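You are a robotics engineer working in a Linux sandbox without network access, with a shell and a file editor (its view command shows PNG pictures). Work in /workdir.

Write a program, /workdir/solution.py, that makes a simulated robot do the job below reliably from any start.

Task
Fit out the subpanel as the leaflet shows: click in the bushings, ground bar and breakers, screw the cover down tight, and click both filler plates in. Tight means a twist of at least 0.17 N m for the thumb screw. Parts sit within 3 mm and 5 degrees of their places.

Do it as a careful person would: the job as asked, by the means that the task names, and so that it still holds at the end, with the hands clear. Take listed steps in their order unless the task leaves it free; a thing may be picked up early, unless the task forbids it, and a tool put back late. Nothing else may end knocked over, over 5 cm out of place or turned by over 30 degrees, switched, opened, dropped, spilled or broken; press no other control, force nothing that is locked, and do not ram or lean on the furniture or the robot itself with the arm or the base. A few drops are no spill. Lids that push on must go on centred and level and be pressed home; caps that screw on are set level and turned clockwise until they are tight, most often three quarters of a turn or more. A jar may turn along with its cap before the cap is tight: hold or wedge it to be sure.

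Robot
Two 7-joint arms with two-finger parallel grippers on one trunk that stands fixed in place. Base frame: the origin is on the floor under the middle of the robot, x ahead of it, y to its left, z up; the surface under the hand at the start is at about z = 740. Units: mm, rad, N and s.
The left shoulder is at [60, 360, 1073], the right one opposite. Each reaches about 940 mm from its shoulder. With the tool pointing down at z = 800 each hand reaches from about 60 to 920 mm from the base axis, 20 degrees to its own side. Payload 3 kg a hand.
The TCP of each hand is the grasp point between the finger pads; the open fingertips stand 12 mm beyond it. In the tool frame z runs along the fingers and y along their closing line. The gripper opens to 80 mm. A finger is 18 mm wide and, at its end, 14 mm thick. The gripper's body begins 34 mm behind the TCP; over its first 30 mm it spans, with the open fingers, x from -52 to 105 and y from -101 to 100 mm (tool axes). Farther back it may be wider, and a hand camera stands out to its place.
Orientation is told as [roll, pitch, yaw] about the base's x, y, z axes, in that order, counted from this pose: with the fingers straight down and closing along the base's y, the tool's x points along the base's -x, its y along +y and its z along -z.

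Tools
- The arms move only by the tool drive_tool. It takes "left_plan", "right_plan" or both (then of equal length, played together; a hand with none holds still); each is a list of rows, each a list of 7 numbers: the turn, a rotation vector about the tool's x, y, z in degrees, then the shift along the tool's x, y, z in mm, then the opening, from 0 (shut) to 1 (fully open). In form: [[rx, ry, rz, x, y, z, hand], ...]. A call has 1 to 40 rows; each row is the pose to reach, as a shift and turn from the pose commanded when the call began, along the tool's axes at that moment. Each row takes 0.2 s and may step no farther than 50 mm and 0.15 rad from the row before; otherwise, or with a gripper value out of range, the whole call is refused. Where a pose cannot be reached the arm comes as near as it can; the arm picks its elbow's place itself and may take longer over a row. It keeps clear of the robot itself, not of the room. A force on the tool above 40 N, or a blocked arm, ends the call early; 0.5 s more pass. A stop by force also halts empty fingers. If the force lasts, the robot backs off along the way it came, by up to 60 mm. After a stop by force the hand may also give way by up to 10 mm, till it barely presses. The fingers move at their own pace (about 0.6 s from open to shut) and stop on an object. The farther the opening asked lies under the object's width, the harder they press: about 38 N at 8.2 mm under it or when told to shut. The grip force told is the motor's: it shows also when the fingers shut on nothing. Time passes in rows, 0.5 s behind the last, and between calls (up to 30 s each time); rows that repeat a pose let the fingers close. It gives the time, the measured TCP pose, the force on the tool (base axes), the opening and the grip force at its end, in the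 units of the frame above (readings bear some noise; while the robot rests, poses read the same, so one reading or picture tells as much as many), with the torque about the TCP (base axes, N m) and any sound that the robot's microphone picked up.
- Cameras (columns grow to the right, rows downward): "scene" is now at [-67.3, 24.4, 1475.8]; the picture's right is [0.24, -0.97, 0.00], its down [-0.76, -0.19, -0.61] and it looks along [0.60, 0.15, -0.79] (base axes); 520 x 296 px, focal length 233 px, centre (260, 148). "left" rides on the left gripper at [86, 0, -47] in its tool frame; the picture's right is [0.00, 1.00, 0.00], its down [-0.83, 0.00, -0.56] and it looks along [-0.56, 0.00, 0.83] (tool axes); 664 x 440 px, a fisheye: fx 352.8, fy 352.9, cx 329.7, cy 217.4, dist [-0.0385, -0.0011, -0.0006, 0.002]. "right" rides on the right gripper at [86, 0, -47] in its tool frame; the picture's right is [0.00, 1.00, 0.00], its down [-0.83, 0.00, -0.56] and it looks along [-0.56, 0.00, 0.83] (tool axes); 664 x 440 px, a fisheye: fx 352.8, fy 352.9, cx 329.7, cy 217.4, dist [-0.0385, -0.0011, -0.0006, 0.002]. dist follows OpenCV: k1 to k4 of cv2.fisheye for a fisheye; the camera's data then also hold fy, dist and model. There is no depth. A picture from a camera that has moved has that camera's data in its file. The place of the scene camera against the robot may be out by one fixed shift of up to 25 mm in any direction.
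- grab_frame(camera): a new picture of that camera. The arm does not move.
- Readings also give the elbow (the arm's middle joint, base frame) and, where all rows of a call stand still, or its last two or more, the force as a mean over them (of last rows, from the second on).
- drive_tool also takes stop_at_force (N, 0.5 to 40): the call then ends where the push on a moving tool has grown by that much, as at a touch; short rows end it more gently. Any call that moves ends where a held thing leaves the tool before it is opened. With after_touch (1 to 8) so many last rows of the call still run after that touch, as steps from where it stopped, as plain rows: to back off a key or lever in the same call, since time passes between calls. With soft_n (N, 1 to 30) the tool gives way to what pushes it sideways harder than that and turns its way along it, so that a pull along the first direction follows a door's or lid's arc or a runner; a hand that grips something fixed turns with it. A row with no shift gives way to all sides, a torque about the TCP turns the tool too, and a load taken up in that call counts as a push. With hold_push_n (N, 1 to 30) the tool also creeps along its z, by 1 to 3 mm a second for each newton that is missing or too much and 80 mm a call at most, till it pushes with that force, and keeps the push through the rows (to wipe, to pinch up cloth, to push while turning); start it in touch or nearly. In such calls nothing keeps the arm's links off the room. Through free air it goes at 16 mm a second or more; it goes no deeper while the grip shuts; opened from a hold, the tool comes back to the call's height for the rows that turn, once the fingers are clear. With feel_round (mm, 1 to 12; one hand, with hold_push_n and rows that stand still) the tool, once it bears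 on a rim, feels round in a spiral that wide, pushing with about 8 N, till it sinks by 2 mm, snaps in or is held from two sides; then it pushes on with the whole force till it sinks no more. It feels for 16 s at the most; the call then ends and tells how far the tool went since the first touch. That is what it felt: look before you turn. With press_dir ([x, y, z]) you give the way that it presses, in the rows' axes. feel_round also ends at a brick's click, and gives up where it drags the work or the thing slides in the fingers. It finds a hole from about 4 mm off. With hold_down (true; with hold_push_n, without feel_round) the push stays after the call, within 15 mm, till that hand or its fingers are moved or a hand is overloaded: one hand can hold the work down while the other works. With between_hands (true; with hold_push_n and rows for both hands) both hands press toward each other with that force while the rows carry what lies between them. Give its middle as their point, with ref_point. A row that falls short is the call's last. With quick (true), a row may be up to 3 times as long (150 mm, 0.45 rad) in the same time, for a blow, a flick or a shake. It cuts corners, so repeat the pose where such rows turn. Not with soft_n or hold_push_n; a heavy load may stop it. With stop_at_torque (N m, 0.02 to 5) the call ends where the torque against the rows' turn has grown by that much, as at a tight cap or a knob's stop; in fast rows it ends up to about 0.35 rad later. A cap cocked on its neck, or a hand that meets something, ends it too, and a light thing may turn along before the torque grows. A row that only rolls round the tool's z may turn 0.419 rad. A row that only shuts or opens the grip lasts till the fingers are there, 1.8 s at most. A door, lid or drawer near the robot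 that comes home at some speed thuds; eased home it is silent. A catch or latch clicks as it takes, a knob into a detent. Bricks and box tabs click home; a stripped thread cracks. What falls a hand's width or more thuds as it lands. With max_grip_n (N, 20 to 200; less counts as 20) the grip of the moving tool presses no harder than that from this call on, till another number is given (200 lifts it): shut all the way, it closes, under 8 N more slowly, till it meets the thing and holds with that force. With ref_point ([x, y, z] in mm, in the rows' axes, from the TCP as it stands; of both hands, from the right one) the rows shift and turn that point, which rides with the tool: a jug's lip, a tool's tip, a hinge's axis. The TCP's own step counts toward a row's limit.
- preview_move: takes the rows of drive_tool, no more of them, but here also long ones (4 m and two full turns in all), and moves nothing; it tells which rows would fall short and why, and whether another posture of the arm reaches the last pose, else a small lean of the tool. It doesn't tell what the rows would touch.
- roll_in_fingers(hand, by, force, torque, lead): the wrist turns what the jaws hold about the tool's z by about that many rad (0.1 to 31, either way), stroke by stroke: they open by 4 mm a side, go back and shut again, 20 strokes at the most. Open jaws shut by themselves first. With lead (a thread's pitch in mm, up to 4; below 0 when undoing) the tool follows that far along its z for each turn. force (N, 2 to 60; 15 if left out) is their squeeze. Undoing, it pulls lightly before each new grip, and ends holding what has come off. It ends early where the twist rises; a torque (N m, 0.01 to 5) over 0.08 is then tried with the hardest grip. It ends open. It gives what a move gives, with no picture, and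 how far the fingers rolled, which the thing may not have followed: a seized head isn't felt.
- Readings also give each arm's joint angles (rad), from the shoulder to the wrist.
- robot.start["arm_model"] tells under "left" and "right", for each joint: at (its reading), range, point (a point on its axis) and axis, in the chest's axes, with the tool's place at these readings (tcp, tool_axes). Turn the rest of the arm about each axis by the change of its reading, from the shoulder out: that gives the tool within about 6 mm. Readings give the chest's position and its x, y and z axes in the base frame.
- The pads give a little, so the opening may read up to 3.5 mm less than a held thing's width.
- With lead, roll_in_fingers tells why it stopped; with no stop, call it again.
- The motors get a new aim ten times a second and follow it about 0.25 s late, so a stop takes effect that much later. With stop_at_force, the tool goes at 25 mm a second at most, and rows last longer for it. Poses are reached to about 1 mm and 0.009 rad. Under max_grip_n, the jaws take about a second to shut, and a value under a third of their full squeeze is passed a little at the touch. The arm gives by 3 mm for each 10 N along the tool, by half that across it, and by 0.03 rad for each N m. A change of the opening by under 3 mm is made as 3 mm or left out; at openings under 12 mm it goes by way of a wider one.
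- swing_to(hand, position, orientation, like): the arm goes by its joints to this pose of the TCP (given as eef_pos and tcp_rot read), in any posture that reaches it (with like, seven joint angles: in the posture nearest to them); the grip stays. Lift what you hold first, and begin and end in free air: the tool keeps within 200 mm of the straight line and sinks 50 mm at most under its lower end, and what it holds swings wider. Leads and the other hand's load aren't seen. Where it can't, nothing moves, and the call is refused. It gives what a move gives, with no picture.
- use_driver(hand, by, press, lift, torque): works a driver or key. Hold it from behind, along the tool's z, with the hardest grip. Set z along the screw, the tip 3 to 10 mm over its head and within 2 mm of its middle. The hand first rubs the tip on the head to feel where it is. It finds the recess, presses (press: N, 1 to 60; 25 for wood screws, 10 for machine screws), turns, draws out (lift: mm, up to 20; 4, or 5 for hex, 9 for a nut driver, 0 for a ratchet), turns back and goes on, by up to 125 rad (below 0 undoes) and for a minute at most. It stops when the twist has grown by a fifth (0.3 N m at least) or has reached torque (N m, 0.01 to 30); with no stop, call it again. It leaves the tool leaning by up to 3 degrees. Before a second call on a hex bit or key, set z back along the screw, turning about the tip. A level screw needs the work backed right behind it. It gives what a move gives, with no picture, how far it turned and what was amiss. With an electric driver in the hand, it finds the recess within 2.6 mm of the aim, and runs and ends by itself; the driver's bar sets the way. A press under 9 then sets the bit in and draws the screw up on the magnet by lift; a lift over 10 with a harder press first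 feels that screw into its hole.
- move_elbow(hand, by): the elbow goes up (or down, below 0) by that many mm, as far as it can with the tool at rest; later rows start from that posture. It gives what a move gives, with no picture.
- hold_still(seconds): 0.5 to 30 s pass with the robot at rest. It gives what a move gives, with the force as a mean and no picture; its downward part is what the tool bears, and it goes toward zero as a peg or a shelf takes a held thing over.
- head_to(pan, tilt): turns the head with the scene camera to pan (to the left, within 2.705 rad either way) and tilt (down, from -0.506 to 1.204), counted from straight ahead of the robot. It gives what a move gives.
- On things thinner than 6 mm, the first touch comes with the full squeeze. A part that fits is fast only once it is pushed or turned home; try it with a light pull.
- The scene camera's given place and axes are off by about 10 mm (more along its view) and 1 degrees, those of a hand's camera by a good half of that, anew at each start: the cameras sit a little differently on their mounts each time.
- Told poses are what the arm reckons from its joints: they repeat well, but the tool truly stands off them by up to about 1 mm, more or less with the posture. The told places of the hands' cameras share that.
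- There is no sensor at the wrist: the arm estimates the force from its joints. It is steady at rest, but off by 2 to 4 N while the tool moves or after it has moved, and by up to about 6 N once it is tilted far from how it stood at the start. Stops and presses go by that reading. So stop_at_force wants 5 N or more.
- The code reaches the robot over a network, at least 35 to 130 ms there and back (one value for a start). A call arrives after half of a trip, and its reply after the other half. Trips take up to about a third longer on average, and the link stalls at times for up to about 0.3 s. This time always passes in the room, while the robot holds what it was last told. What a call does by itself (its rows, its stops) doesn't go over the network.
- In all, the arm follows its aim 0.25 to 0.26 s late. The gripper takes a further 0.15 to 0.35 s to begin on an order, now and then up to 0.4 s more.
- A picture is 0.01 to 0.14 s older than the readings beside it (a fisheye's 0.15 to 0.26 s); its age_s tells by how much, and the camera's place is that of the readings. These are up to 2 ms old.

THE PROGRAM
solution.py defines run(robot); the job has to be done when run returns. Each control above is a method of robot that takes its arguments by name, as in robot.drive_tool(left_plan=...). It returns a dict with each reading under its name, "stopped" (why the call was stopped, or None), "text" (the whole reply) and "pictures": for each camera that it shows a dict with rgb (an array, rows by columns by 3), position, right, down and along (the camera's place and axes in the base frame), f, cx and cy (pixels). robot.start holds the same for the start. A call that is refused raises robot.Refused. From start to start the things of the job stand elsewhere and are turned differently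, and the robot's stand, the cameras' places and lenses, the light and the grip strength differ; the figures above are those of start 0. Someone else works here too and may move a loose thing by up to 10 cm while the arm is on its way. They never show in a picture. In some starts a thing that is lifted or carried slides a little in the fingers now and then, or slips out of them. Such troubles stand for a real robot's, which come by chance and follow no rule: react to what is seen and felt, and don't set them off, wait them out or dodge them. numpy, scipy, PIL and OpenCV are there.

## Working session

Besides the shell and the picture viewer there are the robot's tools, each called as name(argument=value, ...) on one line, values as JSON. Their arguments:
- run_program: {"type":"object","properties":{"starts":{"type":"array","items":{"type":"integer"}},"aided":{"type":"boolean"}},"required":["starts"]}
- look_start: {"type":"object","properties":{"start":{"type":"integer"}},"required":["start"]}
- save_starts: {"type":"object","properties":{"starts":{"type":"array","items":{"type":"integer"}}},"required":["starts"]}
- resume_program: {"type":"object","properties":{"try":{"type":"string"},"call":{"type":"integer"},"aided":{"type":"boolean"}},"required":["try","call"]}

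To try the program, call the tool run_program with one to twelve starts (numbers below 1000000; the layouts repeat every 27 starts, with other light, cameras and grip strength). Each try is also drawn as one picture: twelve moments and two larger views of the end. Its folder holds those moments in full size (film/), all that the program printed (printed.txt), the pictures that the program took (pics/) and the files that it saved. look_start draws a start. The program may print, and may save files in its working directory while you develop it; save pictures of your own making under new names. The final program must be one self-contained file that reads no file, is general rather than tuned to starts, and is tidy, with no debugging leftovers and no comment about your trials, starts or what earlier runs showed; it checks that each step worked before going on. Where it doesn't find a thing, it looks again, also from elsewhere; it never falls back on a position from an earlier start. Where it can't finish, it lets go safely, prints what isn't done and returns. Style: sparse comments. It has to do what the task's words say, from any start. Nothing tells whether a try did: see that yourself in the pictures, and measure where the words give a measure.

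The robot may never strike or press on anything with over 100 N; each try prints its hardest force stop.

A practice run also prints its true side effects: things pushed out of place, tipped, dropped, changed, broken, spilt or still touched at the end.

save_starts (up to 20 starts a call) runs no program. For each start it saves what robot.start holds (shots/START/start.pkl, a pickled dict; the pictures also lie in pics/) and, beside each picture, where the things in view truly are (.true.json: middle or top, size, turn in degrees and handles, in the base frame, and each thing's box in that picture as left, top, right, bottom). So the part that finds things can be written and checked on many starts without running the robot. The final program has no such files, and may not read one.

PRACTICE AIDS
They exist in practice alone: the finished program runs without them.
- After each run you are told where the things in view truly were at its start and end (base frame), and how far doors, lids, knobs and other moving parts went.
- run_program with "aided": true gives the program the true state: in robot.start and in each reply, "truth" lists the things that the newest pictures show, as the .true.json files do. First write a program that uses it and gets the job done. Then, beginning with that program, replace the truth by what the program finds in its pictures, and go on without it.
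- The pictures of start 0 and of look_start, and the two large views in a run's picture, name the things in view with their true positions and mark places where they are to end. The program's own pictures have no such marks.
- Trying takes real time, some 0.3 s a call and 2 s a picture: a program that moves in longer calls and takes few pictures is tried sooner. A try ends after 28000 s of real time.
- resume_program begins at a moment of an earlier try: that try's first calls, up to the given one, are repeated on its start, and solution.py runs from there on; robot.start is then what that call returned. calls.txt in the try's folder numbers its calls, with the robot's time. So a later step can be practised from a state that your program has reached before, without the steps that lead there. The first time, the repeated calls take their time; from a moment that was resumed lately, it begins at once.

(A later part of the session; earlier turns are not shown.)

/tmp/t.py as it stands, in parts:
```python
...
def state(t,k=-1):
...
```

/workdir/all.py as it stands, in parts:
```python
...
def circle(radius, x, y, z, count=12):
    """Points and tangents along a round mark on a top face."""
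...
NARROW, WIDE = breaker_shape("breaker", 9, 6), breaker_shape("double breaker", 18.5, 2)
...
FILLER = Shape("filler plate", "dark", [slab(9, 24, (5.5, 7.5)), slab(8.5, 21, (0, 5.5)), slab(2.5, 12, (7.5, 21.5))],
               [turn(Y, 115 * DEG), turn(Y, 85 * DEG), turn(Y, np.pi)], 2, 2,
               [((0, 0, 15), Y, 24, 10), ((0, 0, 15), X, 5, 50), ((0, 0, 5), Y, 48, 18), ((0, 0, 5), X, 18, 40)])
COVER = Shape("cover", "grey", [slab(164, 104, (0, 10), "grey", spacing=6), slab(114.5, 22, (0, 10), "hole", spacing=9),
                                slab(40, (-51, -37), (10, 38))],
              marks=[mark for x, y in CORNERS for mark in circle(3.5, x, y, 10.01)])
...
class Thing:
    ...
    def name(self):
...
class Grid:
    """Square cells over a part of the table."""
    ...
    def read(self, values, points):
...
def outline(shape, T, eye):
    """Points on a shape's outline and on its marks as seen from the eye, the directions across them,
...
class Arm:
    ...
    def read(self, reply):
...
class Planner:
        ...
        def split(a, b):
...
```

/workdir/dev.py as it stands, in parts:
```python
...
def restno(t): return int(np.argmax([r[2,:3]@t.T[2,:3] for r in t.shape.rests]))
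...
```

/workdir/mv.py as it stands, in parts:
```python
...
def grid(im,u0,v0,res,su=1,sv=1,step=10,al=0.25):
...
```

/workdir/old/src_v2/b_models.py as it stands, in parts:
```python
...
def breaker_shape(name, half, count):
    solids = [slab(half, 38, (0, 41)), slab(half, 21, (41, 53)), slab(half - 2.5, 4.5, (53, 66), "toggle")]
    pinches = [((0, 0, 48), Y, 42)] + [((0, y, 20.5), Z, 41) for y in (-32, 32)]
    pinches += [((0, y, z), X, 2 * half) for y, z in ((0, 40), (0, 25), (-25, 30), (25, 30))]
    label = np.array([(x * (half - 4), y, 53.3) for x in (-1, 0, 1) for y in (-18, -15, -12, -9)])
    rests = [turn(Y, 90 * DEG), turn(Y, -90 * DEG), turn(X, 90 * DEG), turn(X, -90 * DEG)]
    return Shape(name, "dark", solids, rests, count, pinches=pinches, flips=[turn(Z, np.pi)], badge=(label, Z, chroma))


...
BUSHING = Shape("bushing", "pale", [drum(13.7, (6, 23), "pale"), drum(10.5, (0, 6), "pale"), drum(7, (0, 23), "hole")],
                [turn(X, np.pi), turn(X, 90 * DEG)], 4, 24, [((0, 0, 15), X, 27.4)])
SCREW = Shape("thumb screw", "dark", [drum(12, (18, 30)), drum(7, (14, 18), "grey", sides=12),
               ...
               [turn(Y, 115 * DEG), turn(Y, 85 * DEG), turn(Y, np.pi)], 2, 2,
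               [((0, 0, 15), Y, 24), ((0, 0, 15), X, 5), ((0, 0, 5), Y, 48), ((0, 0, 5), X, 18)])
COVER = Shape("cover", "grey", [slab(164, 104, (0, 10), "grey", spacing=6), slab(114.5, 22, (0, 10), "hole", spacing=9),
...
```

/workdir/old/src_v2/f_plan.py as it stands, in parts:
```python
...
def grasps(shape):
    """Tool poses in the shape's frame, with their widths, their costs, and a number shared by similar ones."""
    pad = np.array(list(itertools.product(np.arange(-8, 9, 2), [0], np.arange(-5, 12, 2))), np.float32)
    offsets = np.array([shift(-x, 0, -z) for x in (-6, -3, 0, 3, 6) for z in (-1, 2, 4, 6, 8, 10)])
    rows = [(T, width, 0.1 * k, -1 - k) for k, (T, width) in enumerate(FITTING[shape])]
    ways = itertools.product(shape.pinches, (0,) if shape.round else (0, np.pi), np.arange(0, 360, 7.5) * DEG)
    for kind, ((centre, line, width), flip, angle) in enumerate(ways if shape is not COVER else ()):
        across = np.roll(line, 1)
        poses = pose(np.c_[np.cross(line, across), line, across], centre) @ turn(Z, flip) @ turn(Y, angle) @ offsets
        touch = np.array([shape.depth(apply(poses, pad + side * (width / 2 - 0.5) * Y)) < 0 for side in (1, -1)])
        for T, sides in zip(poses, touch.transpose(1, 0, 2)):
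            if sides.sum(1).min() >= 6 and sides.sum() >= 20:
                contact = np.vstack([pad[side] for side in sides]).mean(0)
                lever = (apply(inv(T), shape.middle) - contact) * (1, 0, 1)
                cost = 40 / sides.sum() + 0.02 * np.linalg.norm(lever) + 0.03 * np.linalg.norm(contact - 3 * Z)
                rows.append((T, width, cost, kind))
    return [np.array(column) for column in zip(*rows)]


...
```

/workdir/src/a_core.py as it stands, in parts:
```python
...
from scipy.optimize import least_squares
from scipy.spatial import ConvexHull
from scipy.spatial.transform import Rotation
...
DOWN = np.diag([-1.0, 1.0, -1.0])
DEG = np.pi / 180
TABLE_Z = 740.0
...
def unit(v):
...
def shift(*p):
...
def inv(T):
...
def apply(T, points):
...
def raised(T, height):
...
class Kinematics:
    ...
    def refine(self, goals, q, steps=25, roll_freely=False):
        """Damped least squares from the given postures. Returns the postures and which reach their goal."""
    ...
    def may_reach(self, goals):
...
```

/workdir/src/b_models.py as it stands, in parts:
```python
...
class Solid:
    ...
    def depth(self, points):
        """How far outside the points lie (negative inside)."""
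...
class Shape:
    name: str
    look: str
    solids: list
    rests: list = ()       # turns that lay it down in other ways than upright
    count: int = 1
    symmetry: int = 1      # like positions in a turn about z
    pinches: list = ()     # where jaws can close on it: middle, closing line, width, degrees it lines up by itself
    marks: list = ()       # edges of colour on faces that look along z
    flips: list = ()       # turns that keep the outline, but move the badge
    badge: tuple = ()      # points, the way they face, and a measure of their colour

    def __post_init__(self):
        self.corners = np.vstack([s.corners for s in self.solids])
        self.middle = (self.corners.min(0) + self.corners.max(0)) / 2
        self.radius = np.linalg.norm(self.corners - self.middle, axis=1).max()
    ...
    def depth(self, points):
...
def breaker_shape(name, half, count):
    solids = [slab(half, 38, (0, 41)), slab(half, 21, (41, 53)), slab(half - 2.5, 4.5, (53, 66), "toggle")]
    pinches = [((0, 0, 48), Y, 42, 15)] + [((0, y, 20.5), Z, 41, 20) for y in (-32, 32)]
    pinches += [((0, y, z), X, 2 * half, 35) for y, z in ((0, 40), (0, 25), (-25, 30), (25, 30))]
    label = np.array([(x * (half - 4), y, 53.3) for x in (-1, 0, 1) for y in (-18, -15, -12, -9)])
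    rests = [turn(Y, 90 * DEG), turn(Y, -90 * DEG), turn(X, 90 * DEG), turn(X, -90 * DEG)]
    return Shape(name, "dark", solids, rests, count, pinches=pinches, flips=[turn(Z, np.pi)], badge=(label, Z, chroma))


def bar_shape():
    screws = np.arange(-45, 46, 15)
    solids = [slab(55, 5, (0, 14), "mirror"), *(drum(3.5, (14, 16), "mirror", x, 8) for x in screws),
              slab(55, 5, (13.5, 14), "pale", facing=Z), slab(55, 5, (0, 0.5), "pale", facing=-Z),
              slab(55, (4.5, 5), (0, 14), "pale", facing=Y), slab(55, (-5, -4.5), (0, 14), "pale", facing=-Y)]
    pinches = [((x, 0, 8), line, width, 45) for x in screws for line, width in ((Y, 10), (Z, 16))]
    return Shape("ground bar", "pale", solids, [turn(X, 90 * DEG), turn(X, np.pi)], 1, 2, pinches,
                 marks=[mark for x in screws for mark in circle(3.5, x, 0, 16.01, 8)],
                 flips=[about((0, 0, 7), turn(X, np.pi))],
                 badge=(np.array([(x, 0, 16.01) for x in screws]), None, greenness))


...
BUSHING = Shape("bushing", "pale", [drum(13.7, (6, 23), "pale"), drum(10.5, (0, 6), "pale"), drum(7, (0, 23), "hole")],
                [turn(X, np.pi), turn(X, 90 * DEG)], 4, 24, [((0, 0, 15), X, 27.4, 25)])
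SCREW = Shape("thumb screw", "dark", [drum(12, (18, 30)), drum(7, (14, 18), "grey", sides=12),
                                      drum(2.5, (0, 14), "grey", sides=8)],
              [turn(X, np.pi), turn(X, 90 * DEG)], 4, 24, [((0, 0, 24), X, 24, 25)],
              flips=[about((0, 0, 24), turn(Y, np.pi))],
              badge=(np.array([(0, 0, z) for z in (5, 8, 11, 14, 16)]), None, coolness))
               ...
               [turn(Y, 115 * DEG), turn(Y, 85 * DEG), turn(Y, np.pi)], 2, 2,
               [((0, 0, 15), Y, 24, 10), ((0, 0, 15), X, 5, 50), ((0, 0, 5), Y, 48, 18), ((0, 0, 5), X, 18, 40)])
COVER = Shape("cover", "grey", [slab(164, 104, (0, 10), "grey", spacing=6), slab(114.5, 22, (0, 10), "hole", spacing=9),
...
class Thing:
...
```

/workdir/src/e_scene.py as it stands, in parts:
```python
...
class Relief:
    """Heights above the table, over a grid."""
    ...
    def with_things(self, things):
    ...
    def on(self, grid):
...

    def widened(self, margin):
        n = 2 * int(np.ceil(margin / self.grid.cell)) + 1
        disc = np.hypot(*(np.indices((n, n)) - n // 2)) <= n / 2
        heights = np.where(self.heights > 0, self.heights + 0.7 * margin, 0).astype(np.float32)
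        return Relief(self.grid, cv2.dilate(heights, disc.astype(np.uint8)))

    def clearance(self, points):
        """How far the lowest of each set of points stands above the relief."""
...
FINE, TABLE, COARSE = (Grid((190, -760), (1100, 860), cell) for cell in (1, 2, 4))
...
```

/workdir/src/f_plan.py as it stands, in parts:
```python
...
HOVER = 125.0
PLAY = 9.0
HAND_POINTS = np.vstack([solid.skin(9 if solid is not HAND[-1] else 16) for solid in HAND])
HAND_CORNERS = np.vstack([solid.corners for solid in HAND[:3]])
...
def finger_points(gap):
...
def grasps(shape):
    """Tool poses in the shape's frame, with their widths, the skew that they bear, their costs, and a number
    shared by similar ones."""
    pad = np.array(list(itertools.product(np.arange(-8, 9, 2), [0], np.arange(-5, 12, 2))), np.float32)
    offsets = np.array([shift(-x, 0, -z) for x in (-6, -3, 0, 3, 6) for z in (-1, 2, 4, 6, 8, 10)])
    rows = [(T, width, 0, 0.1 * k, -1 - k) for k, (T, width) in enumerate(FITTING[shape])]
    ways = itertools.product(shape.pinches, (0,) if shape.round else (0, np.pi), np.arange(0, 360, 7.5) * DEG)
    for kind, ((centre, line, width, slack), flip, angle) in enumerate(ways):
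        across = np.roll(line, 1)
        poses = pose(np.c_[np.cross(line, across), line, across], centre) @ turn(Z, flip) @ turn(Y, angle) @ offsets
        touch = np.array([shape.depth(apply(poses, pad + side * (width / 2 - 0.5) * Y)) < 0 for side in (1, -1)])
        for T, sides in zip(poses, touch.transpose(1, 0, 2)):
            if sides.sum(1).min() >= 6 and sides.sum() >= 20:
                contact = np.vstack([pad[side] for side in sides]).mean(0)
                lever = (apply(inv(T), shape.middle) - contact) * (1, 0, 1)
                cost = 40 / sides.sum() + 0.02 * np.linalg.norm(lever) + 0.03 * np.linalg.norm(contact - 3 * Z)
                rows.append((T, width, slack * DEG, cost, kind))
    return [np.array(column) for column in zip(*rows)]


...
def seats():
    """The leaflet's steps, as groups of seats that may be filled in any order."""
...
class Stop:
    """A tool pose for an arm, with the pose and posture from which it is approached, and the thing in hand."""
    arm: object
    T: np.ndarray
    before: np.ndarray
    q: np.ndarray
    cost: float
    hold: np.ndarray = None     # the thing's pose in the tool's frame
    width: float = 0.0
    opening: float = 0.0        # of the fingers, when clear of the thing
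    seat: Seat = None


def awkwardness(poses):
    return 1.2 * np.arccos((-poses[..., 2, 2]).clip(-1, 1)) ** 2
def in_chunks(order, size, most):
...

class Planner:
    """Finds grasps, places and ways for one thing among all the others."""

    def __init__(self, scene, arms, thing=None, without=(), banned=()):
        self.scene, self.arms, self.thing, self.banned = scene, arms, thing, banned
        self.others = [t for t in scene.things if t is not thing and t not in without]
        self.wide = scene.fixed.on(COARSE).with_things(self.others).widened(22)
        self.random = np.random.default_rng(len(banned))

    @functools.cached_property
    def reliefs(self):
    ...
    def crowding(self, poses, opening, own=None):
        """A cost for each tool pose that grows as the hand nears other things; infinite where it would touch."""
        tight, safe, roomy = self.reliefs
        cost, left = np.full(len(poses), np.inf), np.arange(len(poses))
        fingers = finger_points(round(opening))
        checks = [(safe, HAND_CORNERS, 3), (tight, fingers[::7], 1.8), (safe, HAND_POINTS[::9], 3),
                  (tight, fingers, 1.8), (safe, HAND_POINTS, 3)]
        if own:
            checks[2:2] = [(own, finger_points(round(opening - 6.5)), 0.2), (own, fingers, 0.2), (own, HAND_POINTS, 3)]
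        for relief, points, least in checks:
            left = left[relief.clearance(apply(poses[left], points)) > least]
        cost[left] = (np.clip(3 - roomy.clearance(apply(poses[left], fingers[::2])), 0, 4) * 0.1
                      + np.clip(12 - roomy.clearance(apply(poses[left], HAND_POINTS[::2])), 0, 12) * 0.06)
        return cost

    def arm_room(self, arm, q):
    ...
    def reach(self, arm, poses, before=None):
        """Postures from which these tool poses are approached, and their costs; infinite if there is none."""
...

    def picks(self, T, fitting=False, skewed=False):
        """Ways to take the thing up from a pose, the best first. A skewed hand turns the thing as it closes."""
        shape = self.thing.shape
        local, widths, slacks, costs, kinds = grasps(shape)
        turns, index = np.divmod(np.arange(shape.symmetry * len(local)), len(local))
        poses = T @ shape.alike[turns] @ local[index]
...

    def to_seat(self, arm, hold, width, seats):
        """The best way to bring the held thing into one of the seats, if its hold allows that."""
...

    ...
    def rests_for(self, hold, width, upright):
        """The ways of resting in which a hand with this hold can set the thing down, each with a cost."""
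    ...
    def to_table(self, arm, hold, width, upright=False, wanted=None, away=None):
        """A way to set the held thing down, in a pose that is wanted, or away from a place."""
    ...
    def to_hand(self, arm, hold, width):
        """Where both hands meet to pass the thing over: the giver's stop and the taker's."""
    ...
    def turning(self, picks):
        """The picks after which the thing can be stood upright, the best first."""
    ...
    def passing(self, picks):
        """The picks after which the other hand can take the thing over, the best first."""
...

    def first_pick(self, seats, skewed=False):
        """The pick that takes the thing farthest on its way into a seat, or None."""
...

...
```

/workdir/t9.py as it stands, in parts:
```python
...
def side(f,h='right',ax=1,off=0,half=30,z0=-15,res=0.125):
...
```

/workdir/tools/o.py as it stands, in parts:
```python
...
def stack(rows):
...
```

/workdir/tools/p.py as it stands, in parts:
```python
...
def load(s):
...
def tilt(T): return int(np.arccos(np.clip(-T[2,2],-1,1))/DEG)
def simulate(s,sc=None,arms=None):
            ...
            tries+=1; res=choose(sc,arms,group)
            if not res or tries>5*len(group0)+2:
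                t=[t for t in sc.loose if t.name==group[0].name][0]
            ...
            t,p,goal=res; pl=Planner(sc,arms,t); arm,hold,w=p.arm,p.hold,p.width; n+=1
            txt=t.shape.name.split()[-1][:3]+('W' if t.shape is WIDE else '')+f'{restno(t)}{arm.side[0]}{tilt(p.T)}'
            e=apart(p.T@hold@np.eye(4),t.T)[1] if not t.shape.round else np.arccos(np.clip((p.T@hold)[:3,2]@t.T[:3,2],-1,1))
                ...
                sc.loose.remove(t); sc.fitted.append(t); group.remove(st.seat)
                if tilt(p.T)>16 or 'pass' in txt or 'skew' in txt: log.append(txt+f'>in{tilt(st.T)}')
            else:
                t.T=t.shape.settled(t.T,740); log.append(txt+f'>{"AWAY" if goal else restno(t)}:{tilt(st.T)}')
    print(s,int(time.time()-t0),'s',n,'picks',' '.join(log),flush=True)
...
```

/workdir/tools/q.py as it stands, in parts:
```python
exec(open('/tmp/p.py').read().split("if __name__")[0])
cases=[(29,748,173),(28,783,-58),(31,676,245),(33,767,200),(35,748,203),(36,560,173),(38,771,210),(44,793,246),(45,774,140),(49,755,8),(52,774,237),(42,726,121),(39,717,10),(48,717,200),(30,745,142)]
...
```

```bash
cd /workdir; cp -r src old/src_ctx_$(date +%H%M); export OMP_NUM_THREADS=1 OPENBLAS_NUM_THREADS=1; python - <<'E'
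import re
p='/workdir/src/f_plan.py'; s=open(p).read()
a=s.index("    def picks(self, T, fitting=False, skewed=False):"); b=s.index("    def to_seat(")
s=s[:a]+'''    def grips(self, T, fitting=False):
        """The tool poses that come at the thing from above, and their numbers among its grasps and turns."""
        shape = self.thing.shape
        local, _, _, kinds = grasps(shape)
        turns, index = np.divmod(np.arange(shape.symmetry * len(local)), len(local))
        poses = T @ shape.alike[turns] @ local[index]
        good = (poses[:, 2, 2] < -0.15) & (np.abs(poses[:, 2, 1]) < (0.45 if not shape.round or abs(T[2, 2]) > 0.9 else 0.1))
        good &= (kinds[index] < 0) | (not fitting or shape is SCREW)
        return poses[good], index[good], turns[good]

    def own_relief(self, T):
        shape, middle = self.thing.shape, apply(T, self.thing.shape.middle)
        own = Relief(Grid(middle - shape.radius - 10, middle + shape.radius + 10, 0.5)).with_things([Thing(shape, T)])
        return own.widened(1.5, 0)

    def picks(self, T, fitting=False):
        """Ways to take the thing up from a pose, the best first."""
        local, widths, costs, kinds = grasps(self.thing.shape)
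        poses, index, turns = self.grips(T, fitting)
        cost, own = costs[index] + awkwardness(poses), self.own_relief(T)
        near = np.array([arm.kinematics.may_reach(poses) for arm in self.arms])
        cost[~near.any(0)] = np.inf
        for width in np.unique(widths):
            some = np.flatnonzero(np.isfinite(cost) & (widths[index] == width))
            cost[some] += self.crowding(poses[some], width + PLAY, own)
        picks = []
        for arm, within in zip(self.arms, near):
            order = np.argsort(cost)[:np.isfinite(cost).sum()]
            order = order[within[order]][:4000]
            groups = kinds[index[order]] * 100 + turns[order]
            rank = np.array([np.sum(groups[:k] == group) for k, group in enumerate(groups)], int)
            for chosen in (order[rank == 0][:300], order[rank > 0][::-1][:300]):
                postures, strain = self.reach(arm, poses[chosen])
                strain += 0.001 * np.clip(-arm.sign * T[1, 3], 0, None)
                picks += [Stop(arm, poses[k], raised(poses[k], HOVER), q, cost[k] + extra, inv(local[index[k]]),
                               widths[index[k]], widths[index[k]] + PLAY)
                          for k, q, extra in zip(chosen, postures, strain) if np.isfinite(extra)]
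                if np.isfinite(strain).sum() > 5:
                    break
        return sorted(picks, key=lambda pick: pick.cost)

'''+s[b:]
s=s.replace('''    """Tool poses in the shape's frame, with their widths, the skew that they bear, their costs, and a number
    shared by similar ones."""''','''    """Tool poses in the shape's frame, with their widths, their costs, and a number shared by similar ones."""''')
s=s.replace("rows = [(T, width, 0, 0.1 * k, -1 - k)","rows = [(T, width, 0.1 * k, -1 - k)")
s=s.replace("((centre, line, width, slack), flip, angle)","((centre, line, width), flip, angle)")
s=s.replace("rows.append((T, width, slack * DEG, cost, kind))","rows.append((T, width, cost, kind))")
s=s.replace("[(own, finger_points(round(opening - 6.5)), 0.2), (own, fingers, 0.2), (own, HAND_POINTS, 3)]","[(own, finger_points(max(0, round(opening - 4))), 0.2), (own, fingers, 0.2), (own, HAND_POINTS, 3)]")
a=s.index("    def first_pick(self")
s=s[:a]+'''    def first_pick(self, seats):
        """The pick that takes the thing farthest on its way into a seat, or None."""
        picks = self.picks(self.thing.T)
        for pick in self.turning(picks)[:4]:
            if self.to_table(pick.arm, pick.hold, pick.width, True, lambda T: self.direct(T, seats)):
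                return pick
        for pick in self.passing(picks)[:3]:
            if self.to_hand(pick.arm, pick.hold, pick.width):
                return pick
        return self.moving(picks)

    def moving(self, picks):
        """The best of the picks for just putting the thing elsewhere."""
        rated = [(pick.cost + rests[0][0], k) for k, pick in enumerate(picks[:100])
                 for rests in [self.rests_for(pick.hold, pick.width, False)] if rests]
        return next((picks[k] for _, k in sorted(rated)[:5] if self.to_table(picks[k].arm, picks[k].hold, picks[k].width)), None)

    # ------------------------------------------------------------ pushing

    def handy_places(self):
        """A sample of the places and turns near the thing's own from which a hand could take it."""
        thing, count = self.thing, 60000
        poses, index, _ = self.grips(thing.T)
        widths, own = grasps(thing.shape)[1][index], self.own_relief(thing.T)
        fine = [k for k in self.random.permutation(len(poses))[:1500] if own.clearance(apply(poses[k], HAND_CORNERS)) > 5
                and own.clearance(apply(poses[k], finger_points(round(widths[k] + PLAY)))) > 0.2]
        k = self.random.choice(fine, count) if fine else np.zeros(0, int)
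        places = flat(thing.middle) + self.random.uniform(-170, 170, (len(k), 2)) @ (1, 1j)
        spins = np.exp(2j * np.pi * self.random.random(len(k)))
        moves = planar(places, spins) @ shift(*-thing.middle[:2], 0)
        poses = moves @ poses[k]
        good = self.reliefs[1].clearance(apply(moves @ thing.T, thing.shape.corners[::3]) * (1, 1, 0) + TABLE_Z * Z) > -1
        good &= np.any([arm.kinematics.may_reach(poses) for arm in self.arms], axis=0)
        for width in np.unique(widths):
            some = np.flatnonzero(good & (widths[k] == width))
            good[some] = np.isfinite(self.crowding(poses[some], width + PLAY))
        good = np.flatnonzero(good)
        good = good[np.argsort(np.abs(places[good] - flat(thing.middle)))][:1500]
        good = good[np.any([np.isfinite(self.reach(arm, poses[good])[1]) for arm in self.arms], axis=0)]
        return places[good], spins[good]

    def strokes(self, own, gap, count, height=3.0):
        """Random tool poses that have a fingertip right beside a relief, with the ways to push it from there."""
        field = Field(own.grid, own.heights > 3)
        angles = self.random.uniform((-25, -45, 0), (25, 45, 360), (count, 3)) * self.random.uniform((0, 0, 1), 1, (count, 3)) ** 0.5
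        poses = np.tile(np.eye(4), (count, 1, 1))
        poses[:, :3, :3] = Rotation.from_euler("xyz", angles, degrees=True).as_matrix() @ DOWN
        points = apply(poses, finger_points(gap)[finger_points(gap)[:, 2] > 11])
        lowest = points[np.arange(count), points[..., 2].argmin(1)]
        beside = self.random.choice(flat(own.grid.points(0)[(field.distance > 3) & (field.distance < 26)]), count)
        poses[:, :3, 3] = np.c_[beside.real, beside.imag, np.full(count, TABLE_Z + height)] - lowest
        distance, normal, _ = field.deepest(flat(points + poses[:, None, :3, 3]))
        good = (distance > 3) & (distance < 9) & np.any([arm.kinematics.may_reach(poses) for arm in self.arms], axis=0)
        good[good] = np.isfinite(self.crowding(poses[good], gap, own))
        return poses[good], -normal[good] * np.exp(1j * self.random.uniform(-1.1, 1.1, good.sum()))

    def best_stroke(self, options):
        """The first of the strokes, each a cost, two tool poses and an opening, that an arm can make."""
        for some in in_chunks(sorted(options, key=lambda option: option[0]), 150, 1500):
            costs, starts, ends, gaps = (np.array(column) for column in zip(*some))
            found = []
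            for arm in self.arms:
                q, strain = self.reach(arm, starts)
                there, fine = arm.kinematics.refine(ends, q)
                total = np.where(fine & (self.arm_room(arm, there) > 5), costs + strain, np.inf)
                k = total.argmin()
                found.append(Stop(arm, starts[k], raised(starts[k], HOVER), q[k], total[k], opening=gaps[k], end=ends[k]))
            best = min(found, key=lambda stop: stop.cost)
            if np.isfinite(best.cost):
                return best

    def push(self):
        """A stroke of the fingertips that brings the thing nearer to where a hand can take it, or None."""
        thing, centre = self.thing, flat(self.thing.middle)
        places, spins = self.handy_places()
        if len(places) < 12:
            return None

        def where(place, spin):
            spin = 0.8 * thing.shape.radius * spin ** thing.shape.symmetry / thing.shape.symmetry * (not thing.shape.round)
            return np.stack([place.real, place.imag, spin.real, spin.imag], axis=-1)

        handy = KDTree(where(places, spins))
        now = handy.query(where(centre, np.complex128(1)), 10)[0].mean()
        own = Relief(Grid(thing.middle - thing.shape.radius - 30, thing.middle + thing.shape.radius + 30, 1)).with_things([thing])
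        slide, options = Slide(own, Field(FINE, Relief(FINE).with_things([self.scene.box]).heights > 0), centre), []
        rest = self.scene.fixed.on(FINE).with_things([t for t in self.others if t is not self.scene.box])
        rest = Field(FINE, (rest.heights > 0) | ~(Relief(TABLE, self.scene.open).on(FINE).heights > 0))
        least = min(4, rest.deepest(slide.outline[None] + centre)[0][0] - 1)
        for gap in (0, 24, 80):
            poses, ways = self.strokes(own, gap, 20000)
            poses, ways = poses[:500], ways[:500]
            tips = apply(poses, finger_points(gap)[finger_points(gap)[:, 2] > -12])
            tips = np.where(tips[..., 2] < TABLE_Z + own.heights.max(), flat(tips), 0)
            going = np.ones(len(poses), bool)
            models = [slide.follow(tips, ways, *model) for model in ((0.15, 0.6), (0.8, 1.0))]
            for length, outcomes in zip(range(8, 97, 8), zip(*models)):
                ends = planar(ways * length, np.ones(len(ways))) @ poses
                going[going] = np.isfinite(self.crowding(ends[going], gap))
                for place, spin, free in outcomes:
                    going &= free & (rest.deepest(place[:, None] + spin[:, None] * slide.outline)[0] > least)
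                cost = np.max([handy.query(where(place, spin), 10)[0].mean(1) for place, spin, _ in outcomes], axis=0)
                options += [(cost[k] / 3 + 0.005 * length + awkwardness(poses[k]), poses[k], ends[k], gap)
                            for k in np.flatnonzero(going & (cost < now - 3))]
        return self.best_stroke(options)

    def blockers(self, works):
        """The loose things that have to go before something works with the thing."""
        def works_without(things):
            return works(Planner(self.scene, self.arms, self.thing, things, self.banned))

        def distance(other):
            return other.depth(apply(self.thing.T, self.thing.shape.corners)).min()

        near = sorted((t for t in self.scene.loose if t is not self.thing and distance(t) < 130), key=distance)
        if not near or not works_without(near):
            return []
        for other in near[::-1]:
            if len(near) > 1 and works_without([t for t in near if t is not other]):
                near.remove(other)
        return near


def choose(scene, arms, seats, banned=()):
    """The thing to handle next for these seats, its pick or push, and the thing it is to make room for, if any."""
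    planners = [Planner(scene, arms, t, banned=banned) for t in scene.loose if t.name == seats[0].name]
    direct = [(pick, p.thing) for p in planners for pick in [p.direct(p.thing.T, seats)] if pick]
    if direct:
        pick, thing = min(direct, key=lambda option: option[0].cost)
        return thing, pick, None
    for planner in planners:
        pick = planner.first_pick(seats)
        if pick:
            return planner.thing, pick, None
    queue, seen = [(p, p.thing) for p in planners], [p.thing for p in planners]
    for planner, goal in queue[:] and queue:
        for works in (lambda p: p.picks(p.thing.T), Planner.push):
            push = works is Planner.push and planner.push()
            if push:
                return planner.thing, push, None
            for thing in planner.blockers(works) if len(seen) < 12 else ():
                if thing not in seen:
                    other = Planner(scene, arms, thing, banned=banned)
                    pick = other.moving(other.picks(thing.T))
                    if pick:
                        return thing, pick, goal
                    queue.append((other, goal))
                    seen.append(thing)
'''
s=s.replace("queue[:] and queue","queue")
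s=s.replace('''    seat: Seat = None

''','''    seat: Seat = None
    end: np.ndarray = None      # of a push

''',1)
s=s.replace('''class Planner:
''','''def flat(points):
    """Places on the table as complex numbers."""
    return points[..., 0] + 1j * points[..., 1]


def planar(places, spins):
    T = np.tile(np.eye(4), (len(places), 1, 1))
    T[:, :2, :2] = np.moveaxis([[spins.real, -spins.imag], [spins.imag, spins.real]], 2, 0)
    T[:, :2, 3] = np.c_[places.real, places.imag]
    return T


class Field:
    """How far each cell of a grid lies outside a region, and which way leads out."""

    def __init__(self, grid, mask):
        self.grid = grid
        self.distance = (ndimage.distance_transform_edt(~mask) - ndimage.distance_transform_edt(mask)) * grid.cell
        self.normal = flat(unit(np.dstack(np.gradient(ndimage.gaussian_filter(self.distance, 1.0)))))

    def deepest(self, places):
        """For each row of places: the least distance, the way out from there, and its column."""
        points = np.stack([places.real, places.imag], axis=-1)
        distances = self.grid.read(self.distance, points)
        k = np.arange(len(places)), distances.argmin(1)
        return distances[k], self.grid.read(self.normal, points[k]), k


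class Slide:
    """How a thing slides on the table when fingertips push it slowly, also along a wall."""

    def __init__(self, own, walls, centre):
        self.own, self.walls, self.centre = Field(own.grid, own.heights > 3), walls, centre
        self.outline = flat(own.grid.points(0)[self.own.distance == -own.grid.cell])[::3] - centre

    def follow(self, tips, ways, friction, support):
        """Yields the thing's places and turns, and whether it is not jammed, for each 8 mm of the strokes."""
        place, spin = np.full(len(ways), self.centre), np.ones(len(ways), complex)
        inertia = (support * np.abs(self.outline).max()) ** 2

        def give(lever, normal, depth, drag):
            force = normal * (1 + 1j * drag)
            torque = (lever.conj() * force).imag / inertia
            amount = np.clip(depth, 0, 4) / np.maximum(((force + 1j * lever * torque) * normal.conj()).real, 0.5)
            return place + amount * force, spin * np.exp(1j * amount * torque)

        for length in itertools.count(2, 2):
            points = tips + length * ways[:, None]
            for _ in range(2):
                distance, normal, k = self.own.deepest((points - place[:, None]) / spin[:, None] + self.centre)
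                lever, normal = points[k] - place, -normal * spin
                stick = (ways - 1j * lever * (lever.conj() * ways).imag / (inertia + np.abs(lever) ** 2)) * normal.conj()
                place, spin = give(lever, normal, -distance, np.clip(stick.imag / np.maximum(stick.real, 1e-6), -friction, friction))
                levers = spin[:, None] * self.outline
                gap, normal, k = self.walls.deepest(place[:, None] + levers)
                place, spin = give(levers[k], normal, -gap, 0)
            if length % 8 == 0:
                yield place, spin, np.minimum(distance, gap) > -2.5


class Planner:
''',1)
open(p,'w').write(s)
p='/workdir/src/b_models.py'; s=open(p).read()
s=s.replace("middle, closing line, width, degrees it lines up by itself","middle, closing line and width")
s=s.replace("[((0, 0, 48), Y, 42, 15)] + [((0, y, 20.5), Z, 41, 20)","[((0, 0, 48), Y, 42)] + [((0, y, 20.5), Z, 41)").replace("X, 2 * half, 35)","X, 2 * half)")
s=s.replace("line, width, 45) for","line, width) for").replace("X, 27.4, 25)","X, 27.4)").replace("X, 24, 25)","X, 24)")
s=s.replace("[((0, 0, 15), Y, 24, 10), ((0, 0, 15), X, 5, 50), ((0, 0, 5), Y, 48, 18), ((0, 0, 5), X, 18, 40)]","[((0, 0, 15), Y, 24), ((0, 0, 15), X, 5), ((0, 0, 5), Y, 48), ((0, 0, 5), X, 18)]")
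open(p,'w').write(s)
p='/workdir/src/a_core.py'; s=open(p).read()
s=s.replace("import ConvexHull","import ConvexHull, KDTree"); open(p,'w').write(s)
p='/workdir/src/e_scene.py'; s=open(p).read()
s=s.replace("def widened(self, margin):","def widened(self, margin, rise=0.7):").replace("self.heights + 0.7 * margin","self.heights + rise * margin"); open(p,'w').write(s)
E
cat dev.py | head -30; cat /tmp/d.py | head -20
```

```text
import glob,pickle,time,sys
exec(compile(''.join(open(f).read() for f in sorted(glob.glob('/workdir/src/*.py'))),'all.py','exec'))
open('/workdir/all.py','w').write(''.join(open(f).read() for f in sorted(glob.glob('/workdir/src/*.py'))))
np.set_printoptions(precision=2,suppress=True,linewidth=160)
def toolpose(r,h): return pose(Rotation.from_euler('xyz',r[h+'_tcp_rot']).as_matrix()@DOWN,r[h+'_eef_pos'])
def survey(f):
    o=pickle.load(open(f,'rb')); vs={'left':[],'right':[]}; tr={}
    for e in o:
        h=e['hand']; vs[h].append(View(e['pic'],toolpose(e['r'],h),e['r'][h+'_finger_gap'],np.zeros(6)))
        for t in e['truth'] or []: tr[tuple(t['centre'])]=t
    for h in vs:
        d=np.mean([v.told[:3,3]-(v.tool@CAMERA)[:3,3] for v in vs[h]],0)
        for v in vs[h]: v.told[:3,3]-=d; v.mount(np.zeros(6))
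    import json,re
    lay=int(re.search(r'start(\d+)',f).group(1))%27
    for g in glob.glob(f'/workdir/shots/{lay}/pics/*.true.json'):
        for t in json.load(open(g))['things']: tr.setdefault(tuple(t['centre']),t)
    return vs,list(tr.values())
import os
def loaded(f):
    vs,tr=survey(f); cf=f+'.cal'
    if os.path.exists(cf): cs=pickle.load(open(cf,'rb'))
    else: cs={h:calibrate(vs[h],Grid((200,-750),(1000,850),1.5))[0] for h in vs}; pickle.dump(cs,open(cf,'wb'))
    for h in vs:
        for v in vs[h]: v.mount(cs[h])
    return vs,tr
def shape_of(n): return {'cable bushing':BUSHING,'ground bar':BAR,'thumb screw':SCREW,'panel cover':COVER,'fifty amp breaker':WIDE,'thirty amp breaker':WIDE}.get(n,NARROW)
def near(vs,p,n=8,ang=1.0):
    return sorted([v for v in vs if np.hypot(*(v.eye-p)[:2])<ang*(v.eye[2]-740) and sample(v.valid.view(np.uint8),v.project(np.array([p])))[0]],key=lambda v:np.linalg.norm(v.eye-p))[:n]
def restno(t): return int(np.argmax([r[2,:3]@t.T[2,:3] for r in t.shape.rests]))
exec(open('/workdir/dev.py').read())
import collections
COL={'fifty':'orange','thirty':'green','twenty':'red','ground':'yellow','fifteen':'blue'}
for s in map(int,sys.argv[1:]):
    vs,tr=loaded(glob.glob(f'runs/01[6-9]_start{s}/survey.pkl')[0]); A=vs['left']+vs['right']
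    t0=time.time(); sc=Scene(); assert sc.find_large(A); big=[sc.box,sc.loose[0]]; t1=time.time(); sc.find_parts(A); ps=sc.loose[1:]; c=collections.Counter(t.shape.name for t in ps)
    if [c[S.name] for S in PARTS]!=[2,6,1,4,4,2]: print(s,round(t1-t0),round(time.time()-t1),[round(float(b.share),2) for b in big],[c[S.name] for S in PARTS],'fil',[(restno(t),round(float(t.share),2)) for t in ps if t.shape is FILLER],'scr',[restno(t) for t in ps if t.shape is SCREW],'bar',[(restno(t),round(float(t.share),2)) for t in ps if t.shape is BAR],''.join(sorted((t.colour or '?')[0] for t in ps if t.shape in(NARROW,WIDE))))
    for t in ps+big[1:]:
        m=min(tr,key=lambda u:np.linalg.norm(u['centre']-t.middle)); d=t.middle-m['centre']; hit=np.linalg.norm(d)<15
        bad=''
        if hit and t.shape in(NARROW,WIDE):
            if COL.get(m['name'].split()[0])!=t.colour: bad+=' COLOUR'
            ax=t.T[:3,0] if restno(t)==0 else t.T[:3,1]; dy=(np.arctan2(ax[1],ax[0])/DEG-m['yaw']+180)%360-180
            if '-v' in os.environ.get('V',''): bad+=f' yaw {dy:.0f} tilt {m["tilt"]}'
        if hit and (np.linalg.norm(d)>3.5 or shape_of(m['name']) is not t.shape and t.shape is not FILLER) or t.share<0.5 or bad or np.abs(t.T[2,:3]).max()<0.9999: print('  ',s,t.name,restno(t),t.middle.round(),t.T[2,:3],round(t.share,2),(m['name'][:12],d) if hit else '',bad)
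    for m in tr:
        if min(np.linalg.norm(m['centre']-t.middle) for t in ps+big)>10: print('   MISSED',m['name'],m['centre'])
    pickle.dump([(t.shape.name,t.colour,t.T) for t in ps+big if t.share>0.45],open(f'/tmp/det{s}.pkl','wb'))
    if sc.lacking(): print('   lacking',sc.lacking(),np.round(sc.doubtful(A))[:,:2].tolist())
    if abs(rotvec(sc.box.T)[2]/DEG+90)>0.3: print('   BOX',rotvec(sc.box.T)/DEG)
```

```bash
cd /workdir; export OMP_NUM_THREADS=1 OPENBLAS_NUM_THREADS=1; python - <<'E'
s=open('/tmp/p.py').read()
s=s.replace("tries>5*len(group0)+2","tries>5*len(group0)+8")
s=s.replace("""            txt=t.shape""","""            if p.end is not None:
                own=Relief(Grid(t.middle-t.shape.radius-30,t.middle+t.shape.radius+30,1)).with_things([t]); c=flat(t.middle)
                sl=Slide(own,Field(FINE,Relief(FINE).with_things([sc.box]).heights>0),c); F=finger_points(p.opening); tips=apply(p.T[None],F[F[:,2]>-12]); tips=np.where(tips[...,2]<740+own.heights.max(),flat(tips),0)
                d=flat(p.end[:3,3]-p.T[:3,3]); rng=np.random.default_rng(n)
                pc,sp,ok=list(itertools.islice(sl.follow(tips,np.array([d/abs(d)]),rng.uniform(.1,1),rng.uniform(.5,1.1)),int(round(abs(d)/8))))[-1]
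                log.append(f'PUSH:{t.shape.name.split()[-1][:3]}@{t.middle[:2].round().astype(int).tolist()}{arm.side[0]}{tilt(p.T)}g{p.opening}L{abs(d):.0f}->{(pc-c)[0]:.0f}/{np.angle(sp[0])/DEG:.0f}')
                t.T=planar(pc,sp)[0]@shift(-c.real,-c.imag,0)@t.T; continue
            txt=t.shape""")
s=s.replace("if tilt(p.T)>16 or 'pass' in txt or 'skew' in txt:","if tilt(p.T)>46 or 'pass' in txt:")
s=s.replace("log.append(txt+f'>{\"AWAY\" if goal else restno(t)}:{tilt(st.T)}')","(goal or t.shape not in (NARROW,WIDE) or 'pass' in txt) and log.append(txt+f'>{\"AWAY\" if goal else restno(t)}:{tilt(st.T)}')")
open('/tmp/p.py','w').write(s)
E
(python /tmp/p.py 28 29 36 > /tmp/o1.txt 2>&1 &  python /tmp/p.py 39 41 27 > /tmp/o2.txt 2>&1; wait); cat /tmp/o1.txt /tmp/o2.txt
```

```text
28 49 s 37 picks bus0r7>0:7 PUSH:bar@[783, -58]r23g80L24->-5-18j/3 PUSH:bar@[778, -77]r21g0L56->11-38j/-12 PUSH:bar@[789, -115]r14g0L32->-19-1j/-12 PUSH:bar@[770, -117]r18g80L64->-7-37j/-36 bar2r14>1:14 bar1l0>pass>0:0 pla0r0>0:0 pla0r52>0:52
29 88 s 46 picks bus0r7>0:7 PUSH:bar@[748, 173]l19g0L96->32+81j/7 bar1l0>pass>0:0 **STUCK yellow break2@[754, -41]** scr1r0>pass>in0 pla0r15>0:15 pla0l7>0:7
36 28 s 32 picks PUSH:bar@[560, 173]l20g80L80->-64+18j/18 bar1r14>pass>0:0 pla0l15>0:15 **STUCK filler plate0@[712, 41]**
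39 49 s 34 picks PUSH:bar@[717, 10]r16g80L48->1+43j/3 PUSH:bar@[718, 53]l14g24L48->26+21j/30 PUSH:bar@[743, 74]l11g80L88->29+76j/12 bar2l7>pass>0:0 **STUCK yellow break2@[909, -187]** pla0l22>0:22 pla0l22>0:22
41 54 s 37 picks bus0r14>0:15 scr0r7>AWAY:7 bus0r37>0:37 bar2r0>pass>0:0 PUSH:bre@[755, -39]r13g80L32->3-26j/-5 **STUCK filler plate0@[717, 64]**
27 78 s 41 picks bus0r0>0:0 bar2l7>pass>0:0 **STUCK blue breaker1@[370, 130]** **STUCK filler plate0@[709, 252]**
```

```bash
cd /workdir; export OMP_NUM_THREADS=1 OPENBLAS_NUM_THREADS=1; cat > /tmp/u.py <<'E'
exec(open('/tmp/t.py').read())
ims=[]
for s,x,y in [(29,754,-41),(36,712,41),(39,909,-187),(41,717,64),(27,709,252),(46,788,4)]:
    sc,arms=load(s); t=min(sc.loose,key=lambda t:np.linalg.norm(t.middle[:2]-(x,y)))
    sc.loose=[u for u in sc.loose if u is t or (u.shape in (FILLER,SCREW) and t.shape is not FILLER)]
    if t.shape is FILLER: sc.fitted=[Thing(COVER,sc.box.T@shift(0,0,61))]
    pl=Planner(sc,arms,t); P,S=pl.handy_places(); own=Relief(Grid(t.middle-t.shape.radius-30,t.middle+t.shape.radius+30,1)).with_things([t])
    H=sc.fixed.on(FINE).with_things(sc.things).heights; H=np.pad(H,200); i,j=int(x-190+200),int(y+760+200)
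    im=cv2.applyColorMap(np.uint8(np.clip(H[i-150:i+150,j-150:j+150],0,110)*2.3),cv2.COLORMAP_TURBO)[::-1,::-1].copy(); im=cv2.resize(im,None,fx=2,fy=2)
    px=lambda c:(int(300-2*(c.imag-y)),int(300-2*(c.real-x)))
    for c in P: cv2.circle(im,px(c),1,(0,255,0),-1)
    txt=[]
    for g in (0,24,80):
        T,w=pl.strokes(own,g,20000); ok=np.any([np.isfinite(pl.reach(a,T[:400])[1]) for a in arms],axis=0) if len(T) else np.zeros(0,bool); txt.append((len(T),int(ok.sum())))
        for U in T[:400][ok]:
            pts=apply(U,finger_points(g)); cv2.circle(im,px(flat(pts[pts[:,2].argmin()])),1,(255,255,255),-1)
    print(s,t.name,'picks',len(pl.picks(t.T)),'handy',len(P),txt,pl.push() is not None); ims.append(im)
cv2.imwrite('/tmp/a.png',stack([ims[:3],ims[3:]]))
E
python /tmp/u.py
```

```text
29 yellow breaker picks 0 handy 910 [(45, 37), (69, 59), (133, 122)] True
36 filler plate picks 0 handy 1394 [(23, 14), (26, 20), (44, 36)] False
39 yellow breaker picks 0 handy 812 [(8, 5), (4, 1), (100, 84)] False
41 filler plate picks 0 handy 1307 [(33, 27), (36, 28), (65, 54)] False
27 filler plate picks 0 handy 1043 [(55, 48), (49, 41), (71, 67)] True
46 filler plate picks 0 handy 345 [(1, 1), (2, 1), (13, 9)] False
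```

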